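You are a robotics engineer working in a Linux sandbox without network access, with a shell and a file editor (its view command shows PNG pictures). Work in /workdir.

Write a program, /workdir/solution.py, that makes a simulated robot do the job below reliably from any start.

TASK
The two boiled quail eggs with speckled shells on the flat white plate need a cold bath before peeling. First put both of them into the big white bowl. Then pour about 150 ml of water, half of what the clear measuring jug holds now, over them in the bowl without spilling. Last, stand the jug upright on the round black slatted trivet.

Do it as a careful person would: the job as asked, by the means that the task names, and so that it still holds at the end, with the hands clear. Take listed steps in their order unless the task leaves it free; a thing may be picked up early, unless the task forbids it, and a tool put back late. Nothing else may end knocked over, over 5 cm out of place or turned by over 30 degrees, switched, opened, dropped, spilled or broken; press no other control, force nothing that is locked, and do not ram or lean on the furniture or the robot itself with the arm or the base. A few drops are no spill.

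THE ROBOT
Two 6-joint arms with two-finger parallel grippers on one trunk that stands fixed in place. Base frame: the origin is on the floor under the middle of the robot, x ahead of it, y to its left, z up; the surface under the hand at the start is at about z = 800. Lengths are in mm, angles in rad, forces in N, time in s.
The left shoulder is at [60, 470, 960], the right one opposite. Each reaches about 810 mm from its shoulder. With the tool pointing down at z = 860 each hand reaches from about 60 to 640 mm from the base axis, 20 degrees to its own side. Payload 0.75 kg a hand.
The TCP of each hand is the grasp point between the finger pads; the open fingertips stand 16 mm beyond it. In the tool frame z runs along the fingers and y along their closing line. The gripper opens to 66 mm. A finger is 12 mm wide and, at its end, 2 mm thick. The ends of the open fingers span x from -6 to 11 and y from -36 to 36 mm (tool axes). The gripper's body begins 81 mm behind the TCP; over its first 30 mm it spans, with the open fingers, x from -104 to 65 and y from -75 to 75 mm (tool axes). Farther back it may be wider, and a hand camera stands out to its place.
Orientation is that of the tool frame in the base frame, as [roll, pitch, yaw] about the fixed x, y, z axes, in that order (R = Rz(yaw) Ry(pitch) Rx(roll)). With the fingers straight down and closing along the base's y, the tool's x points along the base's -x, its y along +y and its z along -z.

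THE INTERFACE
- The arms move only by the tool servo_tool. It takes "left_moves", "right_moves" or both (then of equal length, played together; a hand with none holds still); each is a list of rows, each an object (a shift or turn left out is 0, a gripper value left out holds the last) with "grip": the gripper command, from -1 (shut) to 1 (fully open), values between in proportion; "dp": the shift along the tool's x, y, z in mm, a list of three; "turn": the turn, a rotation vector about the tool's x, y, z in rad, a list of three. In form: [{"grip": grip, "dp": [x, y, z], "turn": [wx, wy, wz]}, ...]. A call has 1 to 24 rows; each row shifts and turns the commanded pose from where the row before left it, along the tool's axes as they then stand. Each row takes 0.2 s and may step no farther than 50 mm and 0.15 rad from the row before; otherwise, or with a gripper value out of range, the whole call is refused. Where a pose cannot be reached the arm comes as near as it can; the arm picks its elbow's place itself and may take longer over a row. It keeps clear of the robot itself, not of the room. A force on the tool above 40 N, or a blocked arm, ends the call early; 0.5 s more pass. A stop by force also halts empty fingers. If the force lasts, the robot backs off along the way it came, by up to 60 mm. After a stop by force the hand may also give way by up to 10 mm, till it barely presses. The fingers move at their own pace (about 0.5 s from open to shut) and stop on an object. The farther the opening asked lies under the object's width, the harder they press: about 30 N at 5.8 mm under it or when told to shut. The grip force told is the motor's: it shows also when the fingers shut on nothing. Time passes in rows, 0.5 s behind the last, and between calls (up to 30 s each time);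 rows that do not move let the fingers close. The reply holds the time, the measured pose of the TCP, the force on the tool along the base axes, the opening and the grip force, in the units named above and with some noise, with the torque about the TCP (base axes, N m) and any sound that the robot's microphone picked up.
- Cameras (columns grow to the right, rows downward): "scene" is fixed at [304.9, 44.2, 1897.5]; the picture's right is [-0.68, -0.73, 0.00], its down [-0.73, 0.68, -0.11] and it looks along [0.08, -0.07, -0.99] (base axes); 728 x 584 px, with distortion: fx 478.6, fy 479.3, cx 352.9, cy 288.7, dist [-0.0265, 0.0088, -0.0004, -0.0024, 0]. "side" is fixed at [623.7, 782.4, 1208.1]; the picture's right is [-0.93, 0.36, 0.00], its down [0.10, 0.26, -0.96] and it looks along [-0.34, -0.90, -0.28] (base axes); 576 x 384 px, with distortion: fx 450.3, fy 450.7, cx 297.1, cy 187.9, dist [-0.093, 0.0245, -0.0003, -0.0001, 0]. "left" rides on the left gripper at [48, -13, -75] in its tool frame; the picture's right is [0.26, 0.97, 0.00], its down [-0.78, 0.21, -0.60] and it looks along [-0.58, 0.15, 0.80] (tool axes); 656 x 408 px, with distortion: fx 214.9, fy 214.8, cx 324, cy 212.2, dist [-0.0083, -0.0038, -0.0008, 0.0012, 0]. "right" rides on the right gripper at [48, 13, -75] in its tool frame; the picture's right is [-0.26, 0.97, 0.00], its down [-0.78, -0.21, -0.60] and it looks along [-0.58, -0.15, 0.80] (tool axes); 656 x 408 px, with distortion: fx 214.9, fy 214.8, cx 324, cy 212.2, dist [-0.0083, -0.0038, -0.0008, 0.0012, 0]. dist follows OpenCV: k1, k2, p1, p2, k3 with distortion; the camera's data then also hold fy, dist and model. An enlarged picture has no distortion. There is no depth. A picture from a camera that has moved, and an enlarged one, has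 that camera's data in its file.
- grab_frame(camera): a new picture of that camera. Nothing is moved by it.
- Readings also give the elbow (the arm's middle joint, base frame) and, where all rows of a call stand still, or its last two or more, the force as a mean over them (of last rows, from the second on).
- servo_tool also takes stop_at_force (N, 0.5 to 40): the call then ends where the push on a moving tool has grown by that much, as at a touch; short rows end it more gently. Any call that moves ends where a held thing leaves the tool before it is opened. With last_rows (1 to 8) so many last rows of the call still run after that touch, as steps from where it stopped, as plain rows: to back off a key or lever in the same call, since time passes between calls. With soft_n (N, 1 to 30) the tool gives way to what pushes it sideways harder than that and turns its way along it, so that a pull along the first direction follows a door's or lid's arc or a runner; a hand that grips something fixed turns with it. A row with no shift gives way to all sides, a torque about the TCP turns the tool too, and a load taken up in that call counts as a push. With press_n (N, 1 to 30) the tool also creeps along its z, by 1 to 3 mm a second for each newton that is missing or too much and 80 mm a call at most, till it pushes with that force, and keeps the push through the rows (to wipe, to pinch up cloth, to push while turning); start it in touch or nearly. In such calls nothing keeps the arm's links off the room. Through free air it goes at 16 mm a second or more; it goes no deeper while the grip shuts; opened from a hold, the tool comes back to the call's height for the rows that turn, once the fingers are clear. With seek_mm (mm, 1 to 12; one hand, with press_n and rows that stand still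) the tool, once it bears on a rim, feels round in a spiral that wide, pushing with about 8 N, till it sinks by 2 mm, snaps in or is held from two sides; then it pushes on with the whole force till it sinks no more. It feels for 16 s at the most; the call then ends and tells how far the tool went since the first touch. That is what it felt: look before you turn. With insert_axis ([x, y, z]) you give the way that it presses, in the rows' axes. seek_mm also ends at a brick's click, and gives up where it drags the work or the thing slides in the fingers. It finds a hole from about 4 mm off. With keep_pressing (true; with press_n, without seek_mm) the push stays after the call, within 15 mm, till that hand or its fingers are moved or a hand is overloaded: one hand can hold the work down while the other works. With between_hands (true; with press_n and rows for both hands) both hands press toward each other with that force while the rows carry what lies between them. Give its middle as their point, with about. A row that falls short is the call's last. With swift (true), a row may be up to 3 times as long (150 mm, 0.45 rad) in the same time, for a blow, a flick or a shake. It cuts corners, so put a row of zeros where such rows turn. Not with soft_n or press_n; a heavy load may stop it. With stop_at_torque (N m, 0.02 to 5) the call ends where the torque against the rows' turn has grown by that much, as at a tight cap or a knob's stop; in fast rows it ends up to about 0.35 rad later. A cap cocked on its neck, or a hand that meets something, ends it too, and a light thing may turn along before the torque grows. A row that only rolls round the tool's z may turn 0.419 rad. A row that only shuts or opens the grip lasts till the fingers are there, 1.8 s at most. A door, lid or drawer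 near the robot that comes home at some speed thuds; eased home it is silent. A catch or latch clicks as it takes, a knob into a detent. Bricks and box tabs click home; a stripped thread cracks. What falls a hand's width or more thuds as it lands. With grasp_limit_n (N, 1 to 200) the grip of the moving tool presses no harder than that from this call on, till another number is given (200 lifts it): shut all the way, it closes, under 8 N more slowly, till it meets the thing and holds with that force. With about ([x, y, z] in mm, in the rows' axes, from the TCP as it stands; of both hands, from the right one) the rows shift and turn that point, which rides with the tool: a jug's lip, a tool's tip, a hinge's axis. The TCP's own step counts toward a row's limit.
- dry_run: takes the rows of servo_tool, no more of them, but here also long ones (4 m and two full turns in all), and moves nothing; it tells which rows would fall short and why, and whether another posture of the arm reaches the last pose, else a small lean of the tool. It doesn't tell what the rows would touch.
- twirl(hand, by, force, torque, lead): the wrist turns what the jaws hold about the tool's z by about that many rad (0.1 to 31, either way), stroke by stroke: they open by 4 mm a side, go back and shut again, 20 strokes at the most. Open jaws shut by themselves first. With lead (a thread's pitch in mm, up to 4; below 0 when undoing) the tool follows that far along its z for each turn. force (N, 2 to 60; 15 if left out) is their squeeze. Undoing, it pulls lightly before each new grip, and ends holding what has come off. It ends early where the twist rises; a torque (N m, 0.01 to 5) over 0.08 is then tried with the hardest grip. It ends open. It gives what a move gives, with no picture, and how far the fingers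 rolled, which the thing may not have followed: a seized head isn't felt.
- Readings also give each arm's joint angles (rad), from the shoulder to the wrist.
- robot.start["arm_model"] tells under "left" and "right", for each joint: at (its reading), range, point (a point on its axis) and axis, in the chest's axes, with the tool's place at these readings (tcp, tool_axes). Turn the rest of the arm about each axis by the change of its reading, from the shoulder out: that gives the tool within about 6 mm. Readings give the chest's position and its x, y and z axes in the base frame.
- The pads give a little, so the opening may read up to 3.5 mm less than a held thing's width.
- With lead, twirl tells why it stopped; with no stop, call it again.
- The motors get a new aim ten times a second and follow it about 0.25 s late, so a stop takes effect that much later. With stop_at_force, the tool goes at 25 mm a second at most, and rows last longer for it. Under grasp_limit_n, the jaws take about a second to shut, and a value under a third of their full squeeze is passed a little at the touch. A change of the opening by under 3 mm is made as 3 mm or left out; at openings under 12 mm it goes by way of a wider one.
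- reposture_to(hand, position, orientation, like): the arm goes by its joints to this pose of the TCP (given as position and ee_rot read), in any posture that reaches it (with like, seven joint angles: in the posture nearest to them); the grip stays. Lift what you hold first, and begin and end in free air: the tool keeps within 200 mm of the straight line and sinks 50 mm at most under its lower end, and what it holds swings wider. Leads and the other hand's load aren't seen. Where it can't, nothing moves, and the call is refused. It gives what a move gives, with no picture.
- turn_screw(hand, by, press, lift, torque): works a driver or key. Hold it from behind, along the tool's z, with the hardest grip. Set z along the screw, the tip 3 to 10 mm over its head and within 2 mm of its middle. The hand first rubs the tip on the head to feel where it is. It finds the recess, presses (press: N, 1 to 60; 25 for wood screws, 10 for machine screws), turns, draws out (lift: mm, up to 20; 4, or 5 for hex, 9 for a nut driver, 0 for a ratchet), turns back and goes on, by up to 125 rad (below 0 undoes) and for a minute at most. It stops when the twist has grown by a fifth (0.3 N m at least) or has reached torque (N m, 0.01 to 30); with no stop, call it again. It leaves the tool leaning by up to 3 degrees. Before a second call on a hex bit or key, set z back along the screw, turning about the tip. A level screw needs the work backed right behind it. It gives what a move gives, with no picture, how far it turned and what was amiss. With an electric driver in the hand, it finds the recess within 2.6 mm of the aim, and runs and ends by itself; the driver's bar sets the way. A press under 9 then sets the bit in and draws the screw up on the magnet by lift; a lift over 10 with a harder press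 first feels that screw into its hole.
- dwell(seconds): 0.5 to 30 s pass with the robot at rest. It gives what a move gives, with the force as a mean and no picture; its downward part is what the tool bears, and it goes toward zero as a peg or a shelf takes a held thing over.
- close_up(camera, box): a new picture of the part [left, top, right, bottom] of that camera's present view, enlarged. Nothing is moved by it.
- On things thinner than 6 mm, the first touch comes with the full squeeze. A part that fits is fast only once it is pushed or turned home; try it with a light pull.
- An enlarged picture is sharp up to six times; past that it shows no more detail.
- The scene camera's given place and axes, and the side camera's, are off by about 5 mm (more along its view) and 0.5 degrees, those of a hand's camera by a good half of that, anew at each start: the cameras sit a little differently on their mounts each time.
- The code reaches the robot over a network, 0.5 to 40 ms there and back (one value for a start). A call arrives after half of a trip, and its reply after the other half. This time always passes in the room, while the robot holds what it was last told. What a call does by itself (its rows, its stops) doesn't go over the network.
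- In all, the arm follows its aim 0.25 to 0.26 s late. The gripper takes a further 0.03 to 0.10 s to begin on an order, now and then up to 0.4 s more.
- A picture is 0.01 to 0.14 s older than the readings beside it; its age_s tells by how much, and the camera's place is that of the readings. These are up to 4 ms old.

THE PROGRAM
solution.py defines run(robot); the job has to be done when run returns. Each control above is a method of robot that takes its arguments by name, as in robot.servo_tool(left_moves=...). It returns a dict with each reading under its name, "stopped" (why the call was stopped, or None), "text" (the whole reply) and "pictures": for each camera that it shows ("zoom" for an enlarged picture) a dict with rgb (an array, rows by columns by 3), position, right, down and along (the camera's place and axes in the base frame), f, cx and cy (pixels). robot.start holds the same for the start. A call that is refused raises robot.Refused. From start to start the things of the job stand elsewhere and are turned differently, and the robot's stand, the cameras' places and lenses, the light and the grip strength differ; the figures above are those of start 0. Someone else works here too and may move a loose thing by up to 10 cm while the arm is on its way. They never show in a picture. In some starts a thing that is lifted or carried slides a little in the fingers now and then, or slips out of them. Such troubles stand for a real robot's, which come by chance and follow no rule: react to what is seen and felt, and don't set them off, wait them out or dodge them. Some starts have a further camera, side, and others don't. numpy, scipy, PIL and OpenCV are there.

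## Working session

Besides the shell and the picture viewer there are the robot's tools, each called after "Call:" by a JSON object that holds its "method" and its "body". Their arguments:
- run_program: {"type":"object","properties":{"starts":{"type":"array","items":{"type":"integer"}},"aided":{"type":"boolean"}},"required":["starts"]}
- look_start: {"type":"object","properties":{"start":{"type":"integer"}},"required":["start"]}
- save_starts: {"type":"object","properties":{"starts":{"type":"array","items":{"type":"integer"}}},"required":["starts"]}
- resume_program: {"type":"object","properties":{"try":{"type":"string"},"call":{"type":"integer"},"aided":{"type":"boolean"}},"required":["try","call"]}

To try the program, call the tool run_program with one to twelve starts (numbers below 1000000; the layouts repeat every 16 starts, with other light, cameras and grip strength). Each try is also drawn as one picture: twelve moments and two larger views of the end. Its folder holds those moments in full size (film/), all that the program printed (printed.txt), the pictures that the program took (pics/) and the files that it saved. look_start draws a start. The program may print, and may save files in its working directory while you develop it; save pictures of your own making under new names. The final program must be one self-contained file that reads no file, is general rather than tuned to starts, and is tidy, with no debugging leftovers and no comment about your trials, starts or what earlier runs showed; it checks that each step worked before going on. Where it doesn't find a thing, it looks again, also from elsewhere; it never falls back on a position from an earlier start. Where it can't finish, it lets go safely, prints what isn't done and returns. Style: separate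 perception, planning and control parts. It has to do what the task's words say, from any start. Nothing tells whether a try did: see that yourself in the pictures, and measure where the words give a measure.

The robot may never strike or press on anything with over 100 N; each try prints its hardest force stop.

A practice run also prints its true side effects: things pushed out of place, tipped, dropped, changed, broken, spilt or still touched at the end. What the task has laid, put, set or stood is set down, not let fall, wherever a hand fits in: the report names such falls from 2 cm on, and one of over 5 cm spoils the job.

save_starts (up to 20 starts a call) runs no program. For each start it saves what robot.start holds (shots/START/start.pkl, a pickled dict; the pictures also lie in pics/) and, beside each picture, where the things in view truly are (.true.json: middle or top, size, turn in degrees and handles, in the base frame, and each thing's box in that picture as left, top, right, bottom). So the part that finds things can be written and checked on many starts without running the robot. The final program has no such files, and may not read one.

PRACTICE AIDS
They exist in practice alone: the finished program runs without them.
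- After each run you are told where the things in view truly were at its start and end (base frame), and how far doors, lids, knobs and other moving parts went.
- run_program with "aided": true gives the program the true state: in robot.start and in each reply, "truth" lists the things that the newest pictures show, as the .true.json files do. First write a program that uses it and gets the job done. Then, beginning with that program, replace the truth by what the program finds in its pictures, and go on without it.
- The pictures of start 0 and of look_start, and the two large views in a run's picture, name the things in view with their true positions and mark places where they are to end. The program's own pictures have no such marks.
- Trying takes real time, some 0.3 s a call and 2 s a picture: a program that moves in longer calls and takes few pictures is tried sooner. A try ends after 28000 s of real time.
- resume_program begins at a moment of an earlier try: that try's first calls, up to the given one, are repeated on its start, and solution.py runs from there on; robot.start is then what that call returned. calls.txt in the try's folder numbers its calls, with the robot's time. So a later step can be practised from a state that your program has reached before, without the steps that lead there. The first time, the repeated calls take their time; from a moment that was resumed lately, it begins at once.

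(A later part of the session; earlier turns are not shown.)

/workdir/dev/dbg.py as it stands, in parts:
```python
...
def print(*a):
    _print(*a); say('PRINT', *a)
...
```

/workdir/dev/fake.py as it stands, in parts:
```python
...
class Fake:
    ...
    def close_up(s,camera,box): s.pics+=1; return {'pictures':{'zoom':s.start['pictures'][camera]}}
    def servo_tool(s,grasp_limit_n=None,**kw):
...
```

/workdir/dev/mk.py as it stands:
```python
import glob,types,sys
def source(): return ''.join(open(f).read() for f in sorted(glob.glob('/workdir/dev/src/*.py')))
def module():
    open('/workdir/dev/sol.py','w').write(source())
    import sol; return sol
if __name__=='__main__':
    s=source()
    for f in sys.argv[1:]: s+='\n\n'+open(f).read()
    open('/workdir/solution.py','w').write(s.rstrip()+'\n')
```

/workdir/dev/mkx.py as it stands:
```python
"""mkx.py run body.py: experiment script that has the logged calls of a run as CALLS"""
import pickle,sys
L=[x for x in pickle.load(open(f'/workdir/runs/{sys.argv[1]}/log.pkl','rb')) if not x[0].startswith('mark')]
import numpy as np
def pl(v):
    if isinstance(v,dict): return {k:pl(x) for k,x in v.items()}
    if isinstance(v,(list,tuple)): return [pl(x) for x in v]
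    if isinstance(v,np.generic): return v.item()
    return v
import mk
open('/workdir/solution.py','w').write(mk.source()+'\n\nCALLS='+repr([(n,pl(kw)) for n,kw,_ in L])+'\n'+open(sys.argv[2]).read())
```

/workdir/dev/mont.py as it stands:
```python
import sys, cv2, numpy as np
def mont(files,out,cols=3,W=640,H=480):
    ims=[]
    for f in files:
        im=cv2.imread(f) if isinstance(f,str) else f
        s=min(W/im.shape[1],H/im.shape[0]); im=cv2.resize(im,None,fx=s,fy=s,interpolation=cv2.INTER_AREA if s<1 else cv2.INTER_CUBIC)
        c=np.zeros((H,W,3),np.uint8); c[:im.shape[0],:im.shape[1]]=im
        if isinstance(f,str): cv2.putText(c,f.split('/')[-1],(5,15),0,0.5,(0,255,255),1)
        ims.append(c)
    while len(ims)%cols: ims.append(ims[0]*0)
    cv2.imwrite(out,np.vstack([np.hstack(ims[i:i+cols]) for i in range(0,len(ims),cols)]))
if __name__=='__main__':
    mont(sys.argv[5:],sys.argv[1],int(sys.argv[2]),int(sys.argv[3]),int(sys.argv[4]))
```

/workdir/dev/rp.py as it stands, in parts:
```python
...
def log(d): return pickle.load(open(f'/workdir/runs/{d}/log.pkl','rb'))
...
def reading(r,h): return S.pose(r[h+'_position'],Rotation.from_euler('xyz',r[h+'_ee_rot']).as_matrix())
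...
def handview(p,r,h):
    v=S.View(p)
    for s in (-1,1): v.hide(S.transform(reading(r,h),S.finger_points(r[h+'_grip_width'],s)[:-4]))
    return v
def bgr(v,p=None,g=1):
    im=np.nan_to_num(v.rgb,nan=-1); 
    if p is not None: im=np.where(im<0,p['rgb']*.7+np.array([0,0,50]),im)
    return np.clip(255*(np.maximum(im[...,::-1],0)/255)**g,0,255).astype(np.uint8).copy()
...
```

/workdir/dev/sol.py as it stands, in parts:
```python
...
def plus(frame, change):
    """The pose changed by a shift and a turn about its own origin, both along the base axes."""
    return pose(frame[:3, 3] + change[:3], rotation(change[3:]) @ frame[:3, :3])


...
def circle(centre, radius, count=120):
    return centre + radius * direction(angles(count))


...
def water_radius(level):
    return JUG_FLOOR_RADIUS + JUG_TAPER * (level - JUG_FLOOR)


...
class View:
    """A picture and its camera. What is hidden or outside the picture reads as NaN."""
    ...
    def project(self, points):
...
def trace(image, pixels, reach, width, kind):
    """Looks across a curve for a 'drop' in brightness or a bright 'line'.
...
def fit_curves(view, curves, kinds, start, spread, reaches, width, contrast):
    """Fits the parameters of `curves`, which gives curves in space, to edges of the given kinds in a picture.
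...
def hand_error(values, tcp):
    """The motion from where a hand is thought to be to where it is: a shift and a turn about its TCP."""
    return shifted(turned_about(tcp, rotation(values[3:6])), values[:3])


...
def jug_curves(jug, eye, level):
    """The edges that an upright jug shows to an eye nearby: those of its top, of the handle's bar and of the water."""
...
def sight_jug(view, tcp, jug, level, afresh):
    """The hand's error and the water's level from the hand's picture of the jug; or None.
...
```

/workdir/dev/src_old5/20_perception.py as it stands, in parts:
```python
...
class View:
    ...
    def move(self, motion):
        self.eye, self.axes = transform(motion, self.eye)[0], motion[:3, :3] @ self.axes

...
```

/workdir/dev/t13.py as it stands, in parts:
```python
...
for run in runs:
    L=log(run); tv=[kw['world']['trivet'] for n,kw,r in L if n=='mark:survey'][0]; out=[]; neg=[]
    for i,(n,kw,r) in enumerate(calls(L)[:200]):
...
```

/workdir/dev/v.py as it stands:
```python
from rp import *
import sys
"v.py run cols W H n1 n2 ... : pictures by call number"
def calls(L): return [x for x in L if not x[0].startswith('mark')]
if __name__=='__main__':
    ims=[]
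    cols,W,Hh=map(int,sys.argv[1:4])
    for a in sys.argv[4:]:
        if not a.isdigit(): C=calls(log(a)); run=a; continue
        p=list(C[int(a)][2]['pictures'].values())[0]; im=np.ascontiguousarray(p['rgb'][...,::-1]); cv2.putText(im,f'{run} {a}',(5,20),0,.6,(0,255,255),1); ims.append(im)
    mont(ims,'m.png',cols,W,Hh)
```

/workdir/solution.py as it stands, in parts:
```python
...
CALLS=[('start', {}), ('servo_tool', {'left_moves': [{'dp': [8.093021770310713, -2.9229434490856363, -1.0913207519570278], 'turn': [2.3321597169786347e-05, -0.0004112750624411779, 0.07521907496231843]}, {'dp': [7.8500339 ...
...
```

View /workdir/dev/m.png

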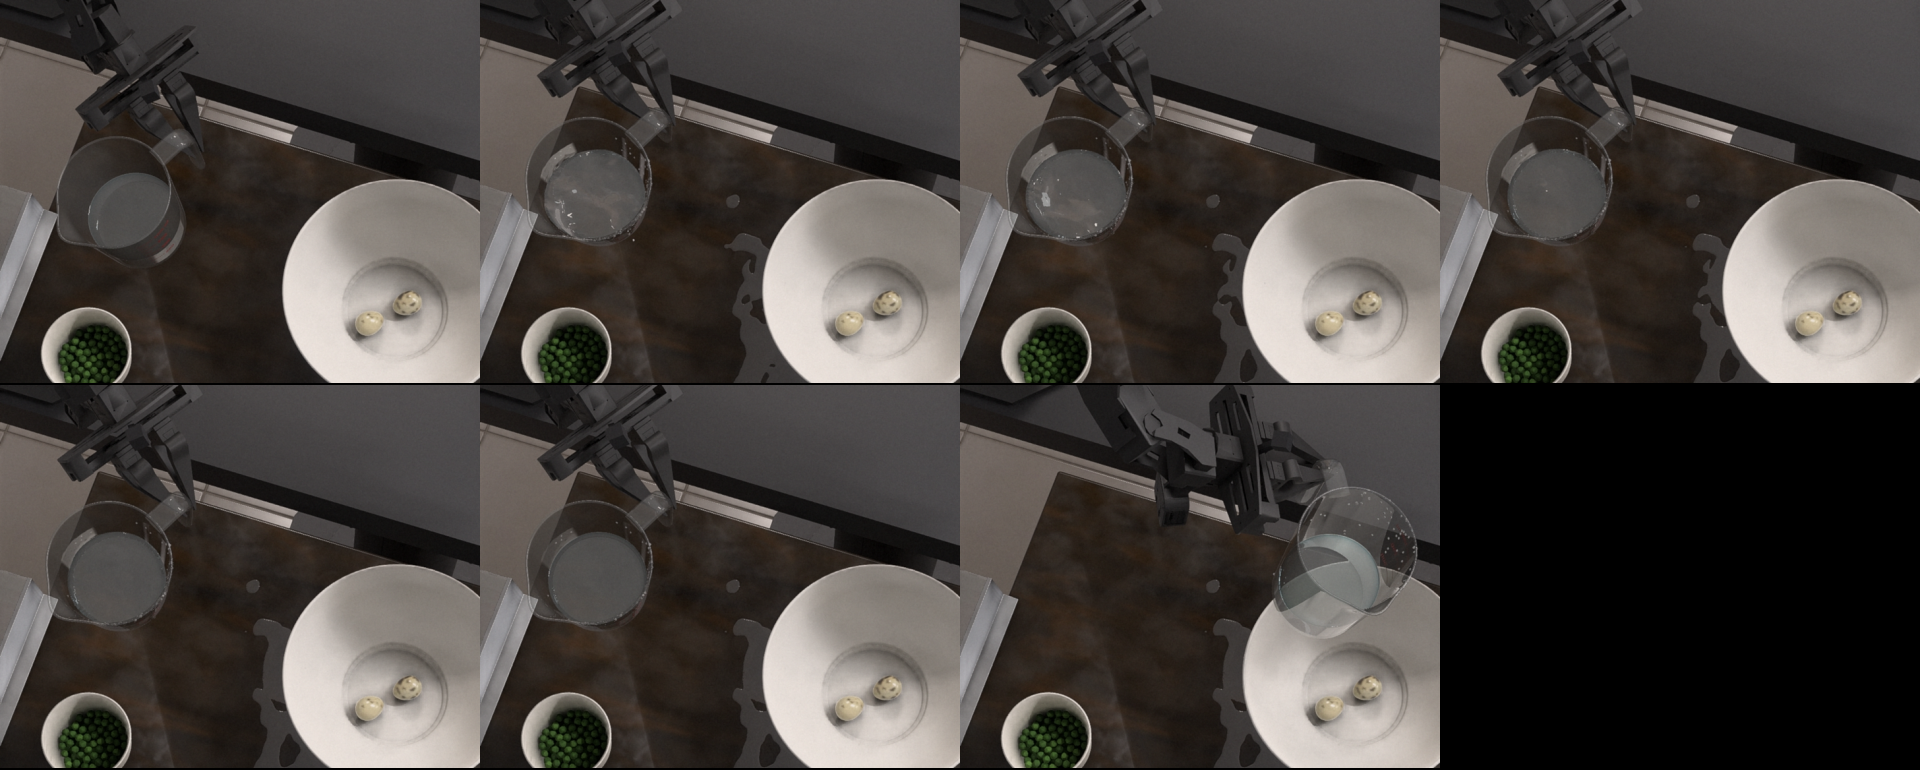

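```bash
cd /workdir/dev; cat > x1.py <<'EOF'
def run(robot):
    def snap(tag):
        p=robot.close_up(camera='scene',box=[150,120,450,360])['pictures']['zoom']
        cv2.imwrite(f'x_{tag}.png',np.array(p['rgb'])[...,::-1])
    def show(r): print(r.get('time'),r.get('right_joint angles'),r.get('right_position'),np.degrees(r['right_ee_rot']).round(1),r['right_grip_width'],r['right_gripper_force'],[(t['centre'],t['tilt']) for t in r.get('truth',[]) if 'jug' in t['name']])
    for k,row in enumerate(CALLS[87][1]['right_moves']):
        r=robot.servo_tool(right_moves=3*[{'dp':[v/3 for v in row['dp']],'turn':[v/3 for v in row['turn']]}]); show(r); snap(k)
EOF
python mkx.py 031_start105 x1.py
```

```text
(no output)
```

Call:
{"method": "resume_program", "body": {"try": "031_start105", "call": 86, "aided": true}}

```text
start 105: the program ran to its end; ended at 130 s after 14 calls; force stops 0; side effects: jug is still touched; picture: runs/033_start105/film.png
truly, at the start (base frame, mm): quail egg middle [325.0, 271.0, 819.0], turned -81.0 degrees; serving bowl middle [370.0, 60.0, 850.0], turned -90.0 degrees; quail egg middle [394.0, 243.0, 819.0], turned 32.0 degrees; measuring jug middle [362.0, -239.0, 872.0], turned 149.0 degrees; trivet middle [620.0, 20.0, 809.0], turned 0.0 degrees; side plate middle [380.0, 300.0, 810.0], turned -90.0 degrees; cup of peas middle [530.0, -240.0, 838.0], turned -90.0 degrees; right burner knob middle [539.0, 432.0, 851.0], turned to 0.0 degrees (shut 0.0, open 160.0)
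truly, at the end (base frame, mm): quail egg middle [361.0, 72.0, 821.0], turned -52.0 degrees; serving bowl middle [370.0, 60.0, 850.0], turned -90.0 degrees; quail egg middle [395.0, 38.0, 821.0], turned 133.0 degrees; measuring jug middle [375.0, -225.0, 990.0], turned 149.0 degrees; trivet middle [620.0, 20.0, 809.0], turned 0.0 degrees; cup of peas middle [530.0, -240.0, 838.0], turned -90.0 degrees; cup of sweetcorn middle [655.0, -285.0, 838.0], turned -90.0 degrees
truly, parts that move: right burner knob turns from 0 (shut) to 160 (open) degrees: 0 at the start, 0 to 0 on the way, 0 at the end
123.1 [0.709, -0.281, 0.0, 2.597, 2.039, 0.251, 0.908] [298.2, -207.5, 946.4] [178.2 -54.8  58.5] 9.6 33.3 [([360.0, -239.0, 913.0], 5)]
124.3 [0.707, -0.323, 0.0, 2.569, 1.805, 0.237, 1.136] [299.2, -205.7, 962.6] [177.3 -55.4  59.9] 9.9 32.7 [([374.0, -219.0, 923.0], 8)]
125.5 [0.707, -0.354, 0.0, 2.541, 1.534, 0.23, 1.419] [299.7, -205.3, 974.7] [177.9 -55.2  59.2] 9.9 33.0 [([370.0, -227.0, 932.0], 5)]
126.6 [0.707, -0.384, 0.0, 2.513, 1.299, 0.239, 1.655] [300.4, -204.7, 988.4] [177.3 -55.3  60. ] 9.9 32.5 [([372.0, -226.0, 947.0], 5)]
127.8 [0.707, -0.412, 0.0, 2.482, 1.11, 0.262, 1.852] [300.5, -203.5, 1002.4] [177.5 -55.6  59.8] 9.9 33.0 [([373.0, -225.0, 961.0], 5)]
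129.1 [0.707, -0.44, 0.0, 2.454, 0.953, 0.286, 2.004] [301.2, -203.8, 1016.0] [176.4 -55.8  61. ] 9.9 33.0 [([374.0, -225.0, 976.0], 5)]
130.2 [0.707, -0.459, 0.0, 2.417, 0.815, 0.325, 2.15] [301.6, -203.1, 1030.2] [176.5 -55.8  60.9] 9.9 33.3 [([375.0, -225.0, 990.0], 5)]
```

```bash
cd /workdir/dev; python - <<'EOF'
from rp import *
import glob
ims=[cv2.imread(f)[:440,:400] for f in ['/workdir/runs/032_start105/x_a.png']+sorted(glob.glob('/workdir/runs/033_start105/x_*.png'))]
mont(ims,'m.png',4,480,528)
EOF
```

```text
(no output)
```

View /workdir/dev/m.png

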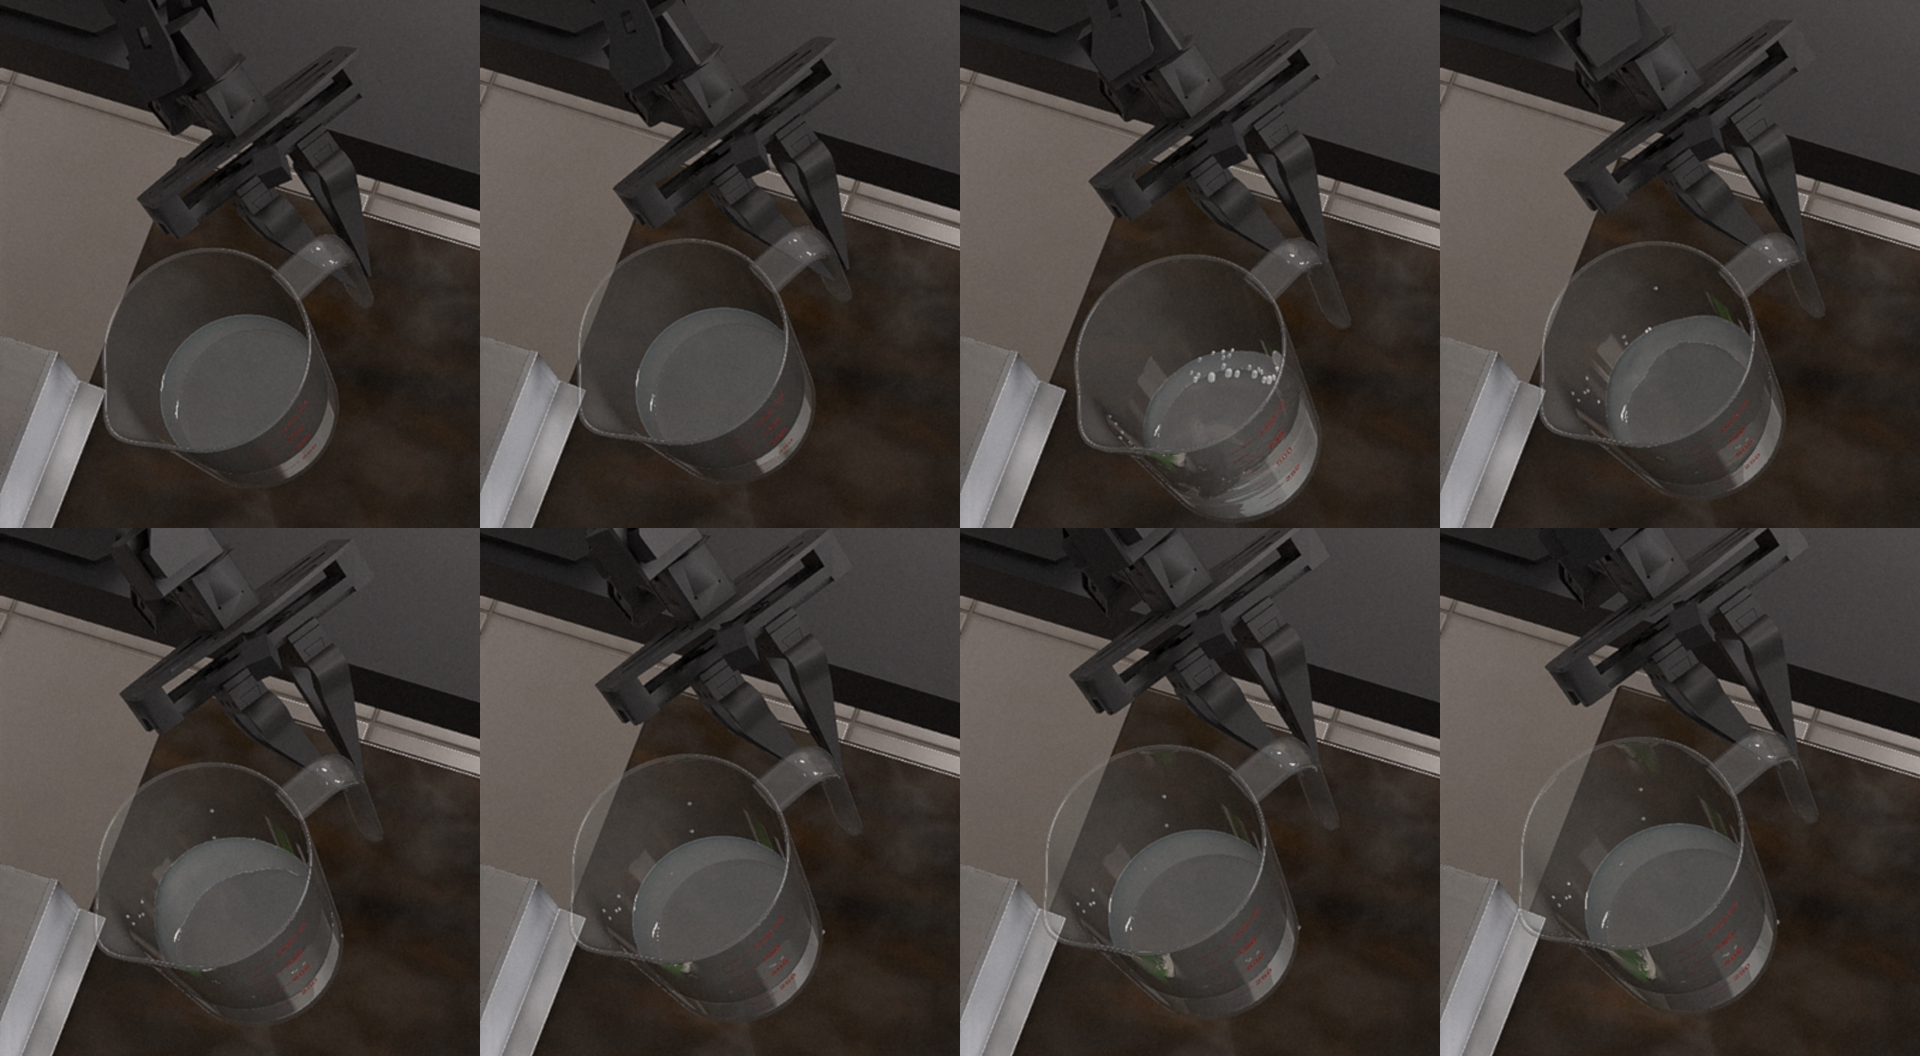

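```bash
cd /workdir/dev; cat j4.py; cat rp.py; ls ../shots | tr '\n' ' '; for s in 100 101 102 103 104 105 106 107 108 109 110 111; do ls ../runs/031_start$s/pics/000_side.png 2>/dev/null; done; grep -h PLAN ../runs/031*/trace.txt | cut -c1-150
```

```text
from v import *
import sys
def jug_looks(run):
    L=log(run); last=None
    for i,(n,kw,r) in enumerate(L):
        if 'left_position' in r: last=r
        if n=='mark:jug':
            h=kw['hand']; p=L[i+1][2]['pictures'][h]; rd=reading(last,h); v=handview(p,last,h); bel=S.plus(rd,kw['error']); v.move(bel@np.linalg.inv(rd))
            yield kw,p,v,rd,bel
if __name__=='__main__':
  orig=S.fit_curves; fits=[]
  def fc(*a,**k): f=orig(*a,**k); fits.append(f); return f
  S.fit_curves=fc
  ims=[]
  for run in sys.argv[1:]:
    for kw,p,v,rd,bel in jug_looks(run):
        jug=kw['world']['jug']; r=S.sight_jug(v,bel[:3,3],jug,44.5,kw['afresh']); f=max(fits,key=lambda f:f.hits.sum()); fits.clear()
        mo=S.hand_error(f.values,bel[:3,3])
        print(run,r is not None,e6(S.difference(mo@bel,rd)),f.values[6].round(1),f'view {f.in_view():.2f} all {f.matched():.2f} handle {f.matched(S.HANDLE_CURVES):.2f}',f.hits)
        v.move(mo); im=cv2.resize(bgr(S.View(p),g=.75),None,fx=2,fy=2,interpolation=cv2.INTER_CUBIC)
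        for cu in S.jug_curves(jug,v.eye,f.values[6]):
            for q in v.project(cu): cv2.circle(im,tuple(np.clip(q*2+.5,-9,9999).round().astype(int)),1,(0,255,0),-1)
        ims.append(im[:520])
  mont(ims,'m.png',2,1000,400)
from tw import *
import cv2
from mont import mont
from scipy.spatial.transform import Rotation
np.set_printoptions(precision=2,suppress=True,linewidth=200)
def log(d): return pickle.load(open(f'/workdir/runs/{d}/log.pkl','rb'))
def frames(L):
    "yields (index, camera, picture, last readings, last mark)"
    last=None; mark=None
    for i,(n,kw,r) in enumerate(L):
        if n.startswith('mark'): mark=(n[5:],kw)
        if 'left_position' in r: last=r
        if n in('grab_frame','close_up'): yield i,n,kw['camera'],list(r['pictures'].values())[0],last,mark
def reading(r,h): return S.pose(r[h+'_position'],Rotation.from_euler('xyz',r[h+'_ee_rot']).as_matrix())
S.View.move=lambda v,m: v.place(m@v.frame)
def handview(p,r,h):
    v=S.View(p)
    for s in (-1,1): v.hide(S.transform(reading(r,h),S.finger_points(r[h+'_grip_width'],s)[:-4]))
    return v
def bgr(v,p=None,g=1):
    im=np.nan_to_num(v.rgb,nan=-1); 
    if p is not None: im=np.where(im<0,p['rgb']*.7+np.array([0,0,50]),im)
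    return np.clip(255*(np.maximum(im[...,::-1],0)/255)**g,0,255).astype(np.uint8).copy()
def dots(im,v,P,c=(0,0,255),r=1):
    for q in v.project(P):
        if np.isfinite(q).all() and abs(q).max()<1e4: cv2.circle(im,tuple(q.round().astype(int)),r,c,-1)
def e6(v): return f'{v[:3].round(1)} {np.degrees(v[3:]).round(1)}'
0 1 10 11 12 13 14 15 2 3 4 5 6 7 8 9 ../runs/031_start100/pics/000_side.png
../runs/031_start101/pics/000_side.png
../runs/031_start102/pics/000_side.png
../runs/031_start103/pics/000_side.png
../runs/031_start104/pics/000_side.png
../runs/031_start105/pics/000_side.png
../runs/031_start106/pics/000_side.png
../runs/031_start107/pics/000_side.png
../runs/031_start108/pics/000_side.png
../runs/031_start109/pics/000_side.png
../runs/031_start110/pics/000_side.png
../runs/031_start111/pics/000_side.png
[72] PLAN 1.84 HandleGrasp(hand='right', side=-1, pitch=0.87, skew=0.0, flip=False) pour 90 rest [ 610. -154.  818.] 60 h 935.0
[75] PLAN 6.45 HandleGrasp(hand='right', side=-1, pitch=0.87, skew=0.0, flip=False) pour 120 rest [ 359. -101.  800.] 30 h 935.0
[173] PLAN 1.46 HandleGrasp(hand='left', side=-1, pitch=0.96, skew=0.0, flip=False) pour None rest [656. 106. 818.] 0 h 935.0
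[77] PLAN 1.08 HandleGrasp(hand='right', side=-1, pitch=0.87, skew=0.0, flip=False) pour 90 rest [ 695. -186.  818.] 70 h 935.0
[73] PLAN 1.39 HandleGrasp(hand='right', side=1, pitch=0.87, skew=0.0, flip=False) pour -30 rest [ 604. -111.  818.] 20 h 935.0
[109] PLAN 1.12 HandleGrasp(hand='right', side=-1, pitch=0.87, skew=0.0, flip=False) pour 75 rest [ 702. -219.  818.] 60 h 935.0
[71] PLAN 2.55 HandleGrasp(hand='right', side=1, pitch=0.96, skew=0.0, flip=True) pour 30 rest [608.   5. 818.] 10 h 935.0
[72] PLAN 2.60 HandleGrasp(hand='right', side=-1, pitch=0.87, skew=0.0, flip=False) pour 90 rest [ 681. -185.  818.] 60 h 935.0
[72] PLAN 1.34 HandleGrasp(hand='right', side=1, pitch=0.87, skew=0.0, flip=False) pour -30 rest [ 662. -108.  818.] 0 h 935.0
[71] PLAN 3.10 HandleGrasp(hand='right', side=1, pitch=0.96, skew=0.0, flip=True) pour 15 rest [636.  18. 818.] 0 h 873.0
[77] PLAN 5.02 HandleGrasp(hand='right', side=1, pitch=0.87, skew=0.0, flip=False) pour None rest [344. -59. 800.] 0 h 935.0
[121] PLAN 2.81 HandleGrasp(hand='left', side=-1, pitch=0.87, skew=0.12, flip=False) pour -15 rest [677. 125. 818.] 10 h 935.0
[73] PLAN 0.68 HandleGrasp(hand='right', side=-1, pitch=0.96, skew=0.0, flip=False) pour 90 rest [682. -98. 818.] 90 h 935.0
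[70] PLAN 0.64 HandleGrasp(hand='right', side=-1, pitch=0.96, skew=0.0, flip=False) pour 90 rest [635. -41. 818.] 90 h 935.0
```

```bash
cd /workdir/dev; cat > j7.py <<'EOF'
from v import *
import sys
ims=[]
for run in sys.argv[1:]:
    L=log(run); last=None; n0=0
    for i,(n,kw,r) in enumerate(L):
        if 'left_position' in r: last=r
        if n=='mark:jug' and not kw['afresh']:
            h=kw['hand']; p=L[i+1][2]['pictures'][h]
            im=bgr(S.View(p),g=.6); cv2.putText(im,run,(5,20),0,.6,(0,255,255),1); ims.append(im[:300]); break
mont(ims,'m.png',3,656,300)
EOF
python j7.py 031_start1{00,01,02,03,04,05,06,07,08,09,10,11}
```

```text
(no output)
```

View /workdir/dev/m.png

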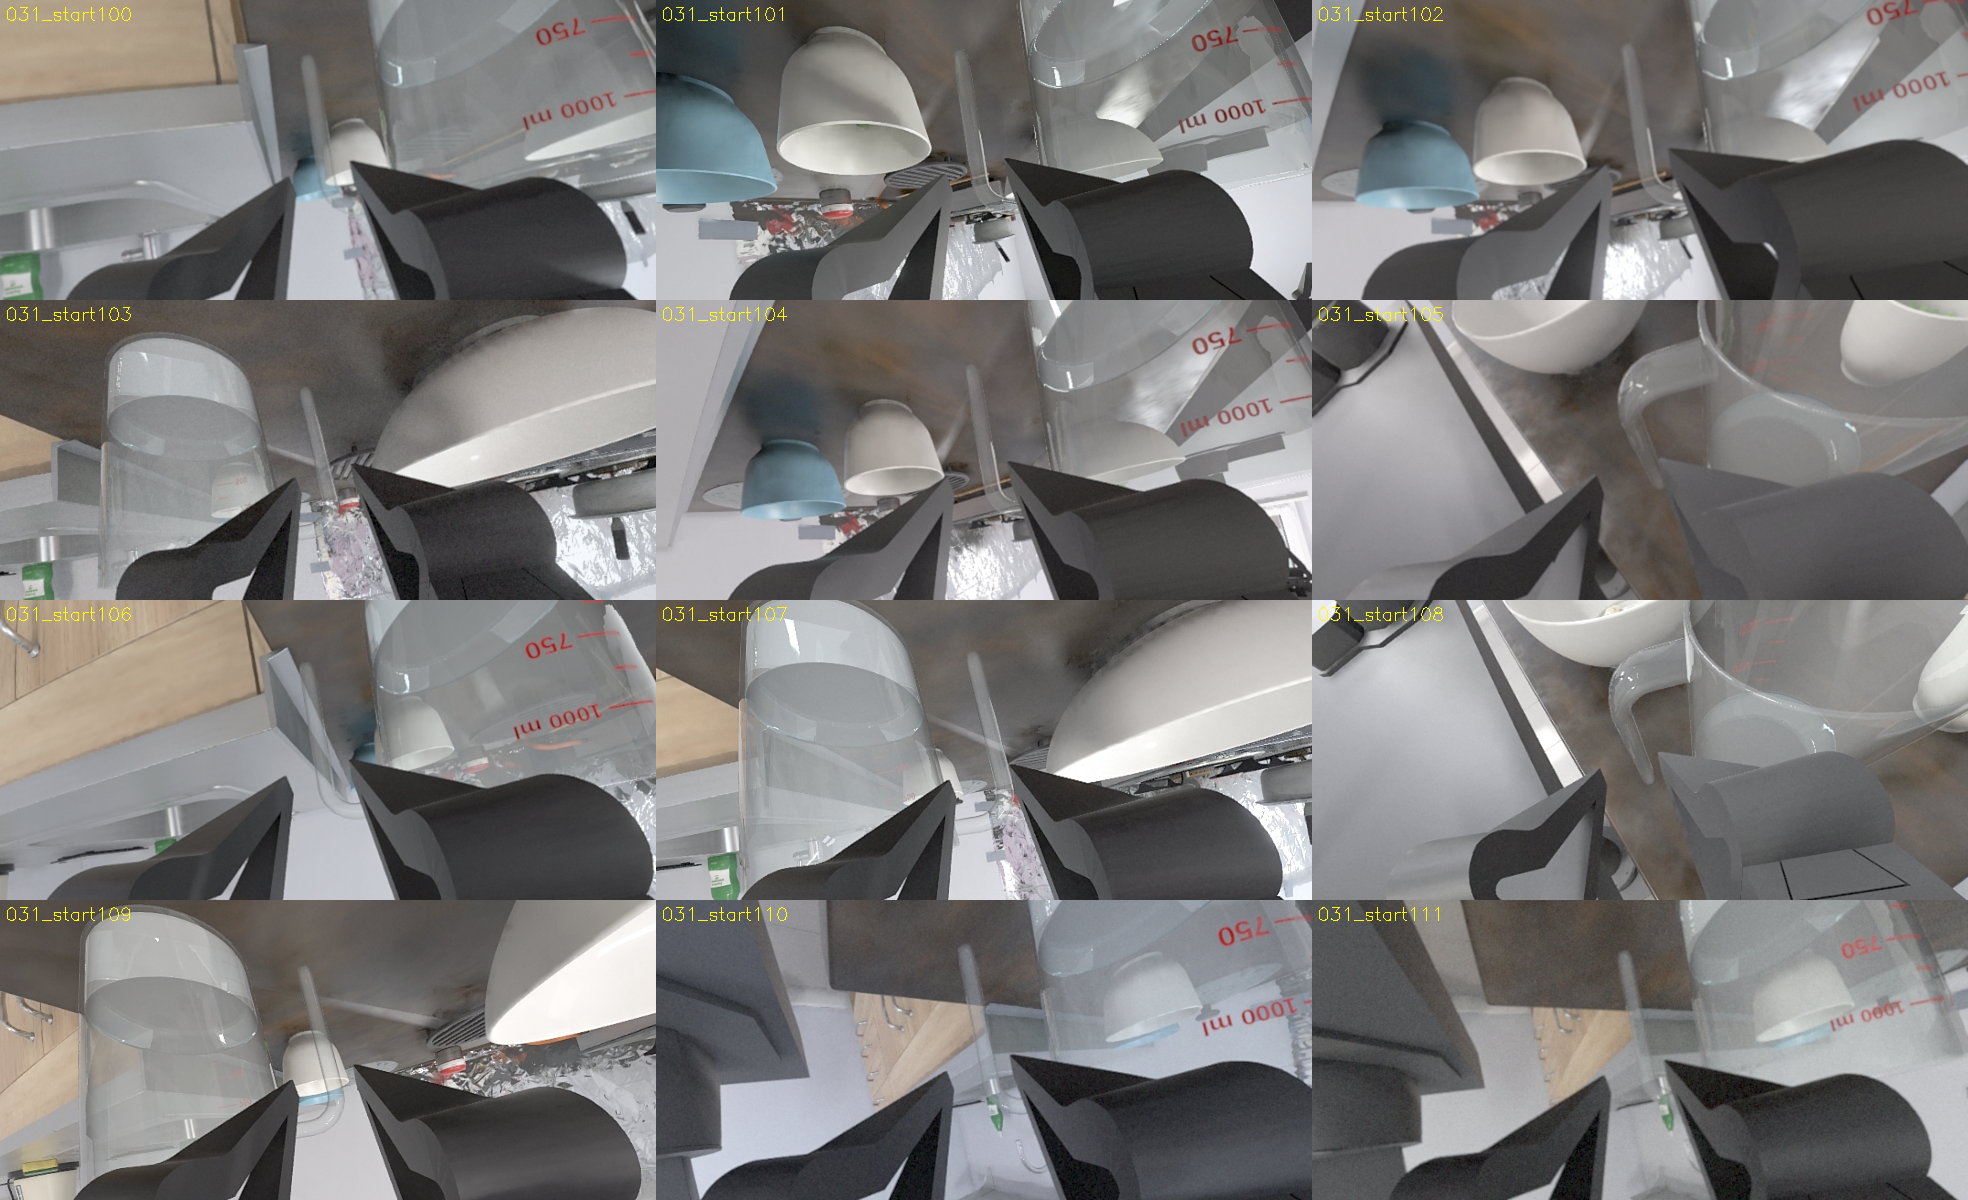

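```bash
cd /workdir/dev; python -c "import mk; mk.module()"; cat > j8.py <<'EOF'
from v import *
import sys,re
ims=[]
for run in sys.argv[1:]:
    L=log(run); last=None; out=[]
    tr=open(f'/workdir/runs/{run}/trace.txt').read()
    for i,(n,kw,r) in enumerate(L):
        if 'left_position' in r: last=r
        if n=='mark:jug':
            h=kw['hand']; p=L[i+1][2]['pictures'][h]; rd=reading(last,h); v=handview(p,last,h); bel=S.plus(rd,kw['error']); v.move(bel@np.linalg.inv(rd))
            jug=kw['world']['jug']; res=[]
            r0=S.sight_jug(v,bel[:3,3],jug,44.5,True)
            if r0 is None: out.append(None); continue
            v.move(r0[0]); tcp=(r0[0]@bel)[:3,3]
            for l0 in (32,38,44.5,51,57):
                cv=lambda x: S.jug_curves(np.linalg.inv(S.hand_error(x,tcp))@jug,v.eye,x[6])
                f=S.fit_curves(v,cv,S.JUG_KINDS,(0,0,0,0,0,0,l0),np.r_[S.HAND_SPREAD/2,8],(4,3,2,2),0.8,0.04)
                res.append((int(f.hits.sum()),round(f.values[6],1),f))
            b=max(res,key=lambda x:x[0]); out.append((b[1],int(b[2].hits[-2]),int(b[2].hits[-1])))
            if kw['afresh']:
                f=b[2]; v.move(S.hand_error(f.values,tcp)); im=cv2.resize(bgr(S.View(p),g=.7),None,fx=2,fy=2,interpolation=cv2.INTER_CUBIC)
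                cs=S.jug_curves(jug,v.eye,f.values[6])
                for cu in cs:
                    for q in v.project(cu): cv2.circle(im,tuple(np.clip(q*2+.5,-9,9999).round().astype(int)),1,(0,255,0),-1)
                c=(v.project(np.vstack(cs[-4:])).mean(0)*2).astype(int); c=np.clip(c,(240,180),(1312-240,816-180))
                im=im[c[1]-180:c[1]+180,c[0]-240:c[0]+240].copy(); cv2.putText(im,f'{run} {b[1]}',(5,20),0,.6,(0,255,255),1); ims.append(im)
            if len(out)==2: break
    print(run,out,re.findall(r'content (\d+)',tr)[:2])
mont(ims,'m.png',4,480,360)
EOF
python j8.py 031_start1{00,01,02,03,04,05,06,07,08,09,10,11}
```

```text
031_start100 [(np.float64(43.3), 0, 10), (np.float64(53.5), 3, 18)] ['294', '291']
031_start101 [(np.float64(40.7), 0, 11), (np.float64(42.9), 5, 20)] ['294', '280']
031_start102 [(np.float64(61.5), 0, 1), (np.float64(54.3), 2, 16)] ['294', '267']
031_start103 [(np.float64(41.5), 0, 11), (np.float64(44.1), 25, 19)] ['294', '325']
031_start104 [(np.float64(32.0), 0, 0), (np.float64(37.0), 6, 16)] ['294', '246']
031_start105 [(np.float64(45.3), 0, 14), (np.float64(47.5), 0, 16)] ['294', '295']
031_start106 [(np.float64(42.6), 0, 11), (np.float64(37.8), 5, 14)] ['294', '298']
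031_start107 [(np.float64(43.4), 23, 9), (np.float64(44.7), 19, 16)] ['294', '306']
031_start108 [(np.float64(44.7), 0, 15), (np.float64(46.0), 0, 13)] ['294', '291']
031_start109 [(np.float64(41.4), 6, 17), (np.float64(45.3), 26, 7)] ['294', '299']
031_start110 [(np.float64(52.2), 0, 1), (np.float64(48.0), 4, 18)] ['294', '300']
031_start111 [(np.float64(58.8), 0, 4), (np.float64(48.4), 8, 11)] ['294', '266']
```

View /workdir/dev/m.png

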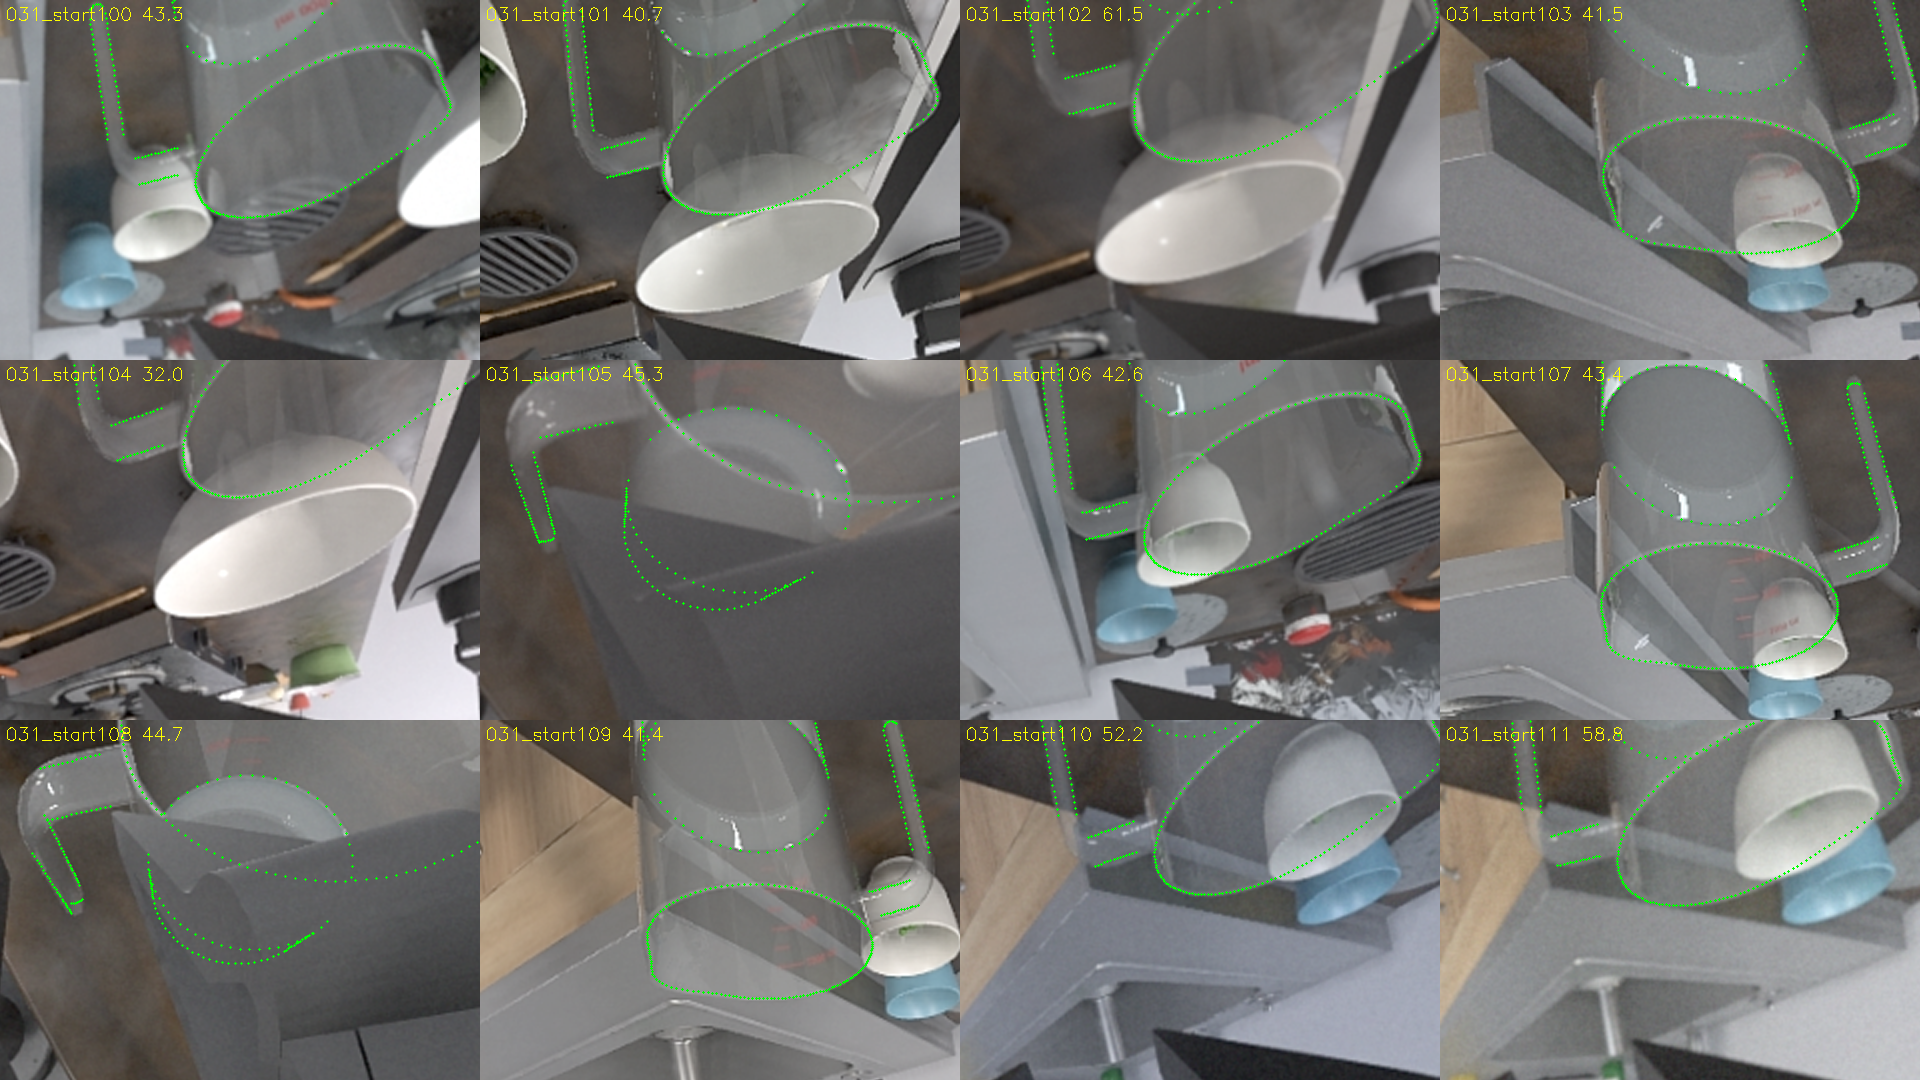

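```bash
cd /workdir/dev; cat > j9.py <<'EOF'
from v import *
import sys,re,glob
ims=[]
def jugzooms(run):
    L=log(run); zs=[]
    for i,(n,kw,r) in enumerate(L):
        if n=='close_up' and kw['camera']=='scene': zs.append(r['pictures']['zoom'])
        if n=='mark:survey':
            jug=kw['world']['jug']; rim=jug[:3,3]+S.JUG_HEIGHT*S.UP
            best=min(zs,key=lambda p:np.linalg.norm(S.View(p).project(rim)-S.View(p).size/2)); zs=[]
            yield best,jug,len(kw['world']['eggs'])
if __name__=='__main__':
  for run in sys.argv[1:]:
    out=[]
    for k,(p,jug,ne) in enumerate(jugzooms(run)):
        if not ne: break
        v=S.View(p); foot=jug[:3,3]; res=[]
        for l0 in range(24,66,4):
            cv=lambda x:[S.circle(foot+x[0]*S.UP,S.water_radius(x[0])+x[1],120)]
            f=S.fit_curves(v,cv,['drop'],(l0,0),(10,1),(2,1.5,1.5),0.6,0.03); res.append(f)
        f=max(res,key=lambda f:f.hits.sum()); out.append((f.values.round(1).tolist(),int(f.hits.sum())))
        if k==0:
            im=bgr(v,g=.7)
            for q in v.project(cv(f.values)[0][::3]): cv2.circle(im,tuple(q.round().astype(int)),1,(0,255,0),-1)
            h,w=im.shape[:2]; im=im[h//2-200:h//2+200,w//2-240:w//2+240].copy(); cv2.putText(im,f'{run} {f.values[0]:.1f}',(5,20),0,.6,(0,255,255),1); ims.append(im)
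    print(run,out)
  mont(ims[:12],'m.png',4,480,400)
EOF
python j9.py 031_start1{00,01,02,03,04,05,06,07,08,09,10,11} $(cd ../runs; ls -d 023* 022*)
```

```text
031_start100 [([43.1, 2.2], 62), ([47.8, -0.1], 64), ([47.9, -0.2], 65)]
031_start101 [([43.2, 1.3], 81), ([43.1, 1.4], 80), ([43.0, 1.4], 78)]
031_start102 [([46.1, -0.6], 68), ([46.1, -0.7], 71), ([41.6, 2.3], 68)]
031_start103 [([54.8, -2.3], 68), ([52.6, -1.8], 65), ([55.7, -2.5], 69)]
031_start104 [([41.9, 1.3], 69), ([41.6, 1.6], 77), ([42.3, 1.3], 72), ([42.0, 1.5], 72)]
031_start105 [([44.1, 1.6], 68), ([44.3, 1.6], 70), ([43.0, 1.5], 73)]
031_start106 [([48.3, -0.4], 62), ([46.4, -0.5], 76), ([47.0, -0.4], 63)]
031_start107 [([38.3, 1.4], 89), ([38.4, 1.4], 87), ([38.3, 1.4], 87)]
031_start108 [([52.1, -1.9], 57), ([52.9, -2.2], 59), ([53.9, -1.9], 65)]
031_start109 [([44.5, 1.2], 99), ([44.5, 1.2], 98), ([44.4, 1.2], 97), ([42.9, 1.0], 101)]
031_start110 [([42.1, 1.8], 70), ([41.9, 1.8], 67), ([42.0, 1.9], 70)]
031_start111 [([39.6, 2.3], 56), ([46.7, -0.9], 63), ([45.1, -0.8], 56)]
022_start32 [([46.1, -0.8], 54), ([46.4, -1.0], 54), ([44.2, 0.1], 51)]
022_start34 [([47.6, -1.2], 58), ([43.5, 1.6], 58), ([43.6, 1.5], 59), ([48.4, -1.1], 64), ([43.6, 1.5], 59)]
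022_start35 [([12.2, 1.9], 65), ([11.8, 2.1], 61), ([12.7, 1.7], 62)]
022_start37 [([48.9, -1.2], 61), ([49.3, -1.4], 57), ([49.0, -1.2], 61)]
022_start38 [([45.4, 0.1], 69), ([45.3, 0.1], 70), ([45.1, 0.2], 63), ([45.2, 0.2], 70), ([45.4, 0.1], 67)]
022_start40 [([41.8, 1.9], 73), ([42.0, 1.8], 74), ([41.8, 2.0], 71), ([41.4, 2.1], 63), ([41.6, 2.0], 71), ([41.5, 2.0], 71), ([41.6, 2.1], 66)]
022_start41 [([37.1, 1.5], 46), ([47.4, 0.1], 51), ([46.8, 0.0], 50)]
022_start42 [([46.6, -0.8], 70), ([46.7, -0.8], 71), ([46.7, -0.9], 65), ([46.7, -0.8], 67), ([46.8, -0.9], 66), ([47.8, -0.7], 75), ([46.7, -0.8], 65), ([46.5, -0.7], 68), ([46.5, -0.7], 64)]
022_start43 [([47.3, -0.9], 60), ([42.2, 1.7], 55), ([48.2, -0.9], 64)]
022_start44 [([38.5, 3.0], 62), ([38.3, 3.0], 61), ([38.4, 3.0], 61), ([38.4, 3.0], 61)]
022_start45 [([53.0, 0.5], 102), ([52.3, 0.6], 100), ([52.3, 0.6], 97), ([30.1, 3.0], 110)]
022_start46 [([40.7, 2.1], 64), ([40.3, 2.1], 68), ([40.6, 2.1], 67)]
023_start48 [([42.3, 1.9], 66), ([42.1, 1.9], 65), ([42.2, 1.9], 64)]
023_start49 [([42.4, 1.5], 84), ([43.4, 1.5], 87), ([43.3, 1.5], 86), ([43.7, 1.4], 84), ([44.2, 1.3], 84), ([44.2, 1.3], 84)]
023_start50 [([42.1, 1.7], 77), ([40.3, 1.9], 64), ([49.2, -0.8], 70)]
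023_start51 [([38.7, 1.4], 63), ([45.3, -1.1], 62), ([37.8, 1.0], 68)]
023_start52 [([42.6, 1.6], 66), ([48.4, -0.3], 71), ([42.3, 1.7], 68)]
023_start53 [([41.7, 1.8], 52), ([40.3, 1.1], 59), ([40.3, 1.0], 57)]
023_start54 [([41.5, 1.6], 84), ([41.4, 1.6], 80), ([41.3, 1.7], 80)]
023_start55 [([42.9, 1.7], 84), ([42.2, 1.8], 83), ([42.7, 1.7], 83)]
023_start56 [([38.5, 2.5], 85), ([41.2, 1.8], 92), ([41.3, 1.7], 94), ([41.0, 1.8], 96), ([41.2, 1.7], 91)]
023_start57 [([36.5, 1.4], 89), ([38.3, 1.5], 87), ([36.7, 1.4], 87)]
023_start58 [([40.2, 2.1], 89), ([40.1, 2.1], 87), ([40.0, 2.2], 86), ([40.2, 2.1], 85), ([40.3, 2.2], 83)]
023_start63 [([41.1, 1.1], 89), ([40.9, 1.2], 85), ([40.7, 1.2], 86)]
```

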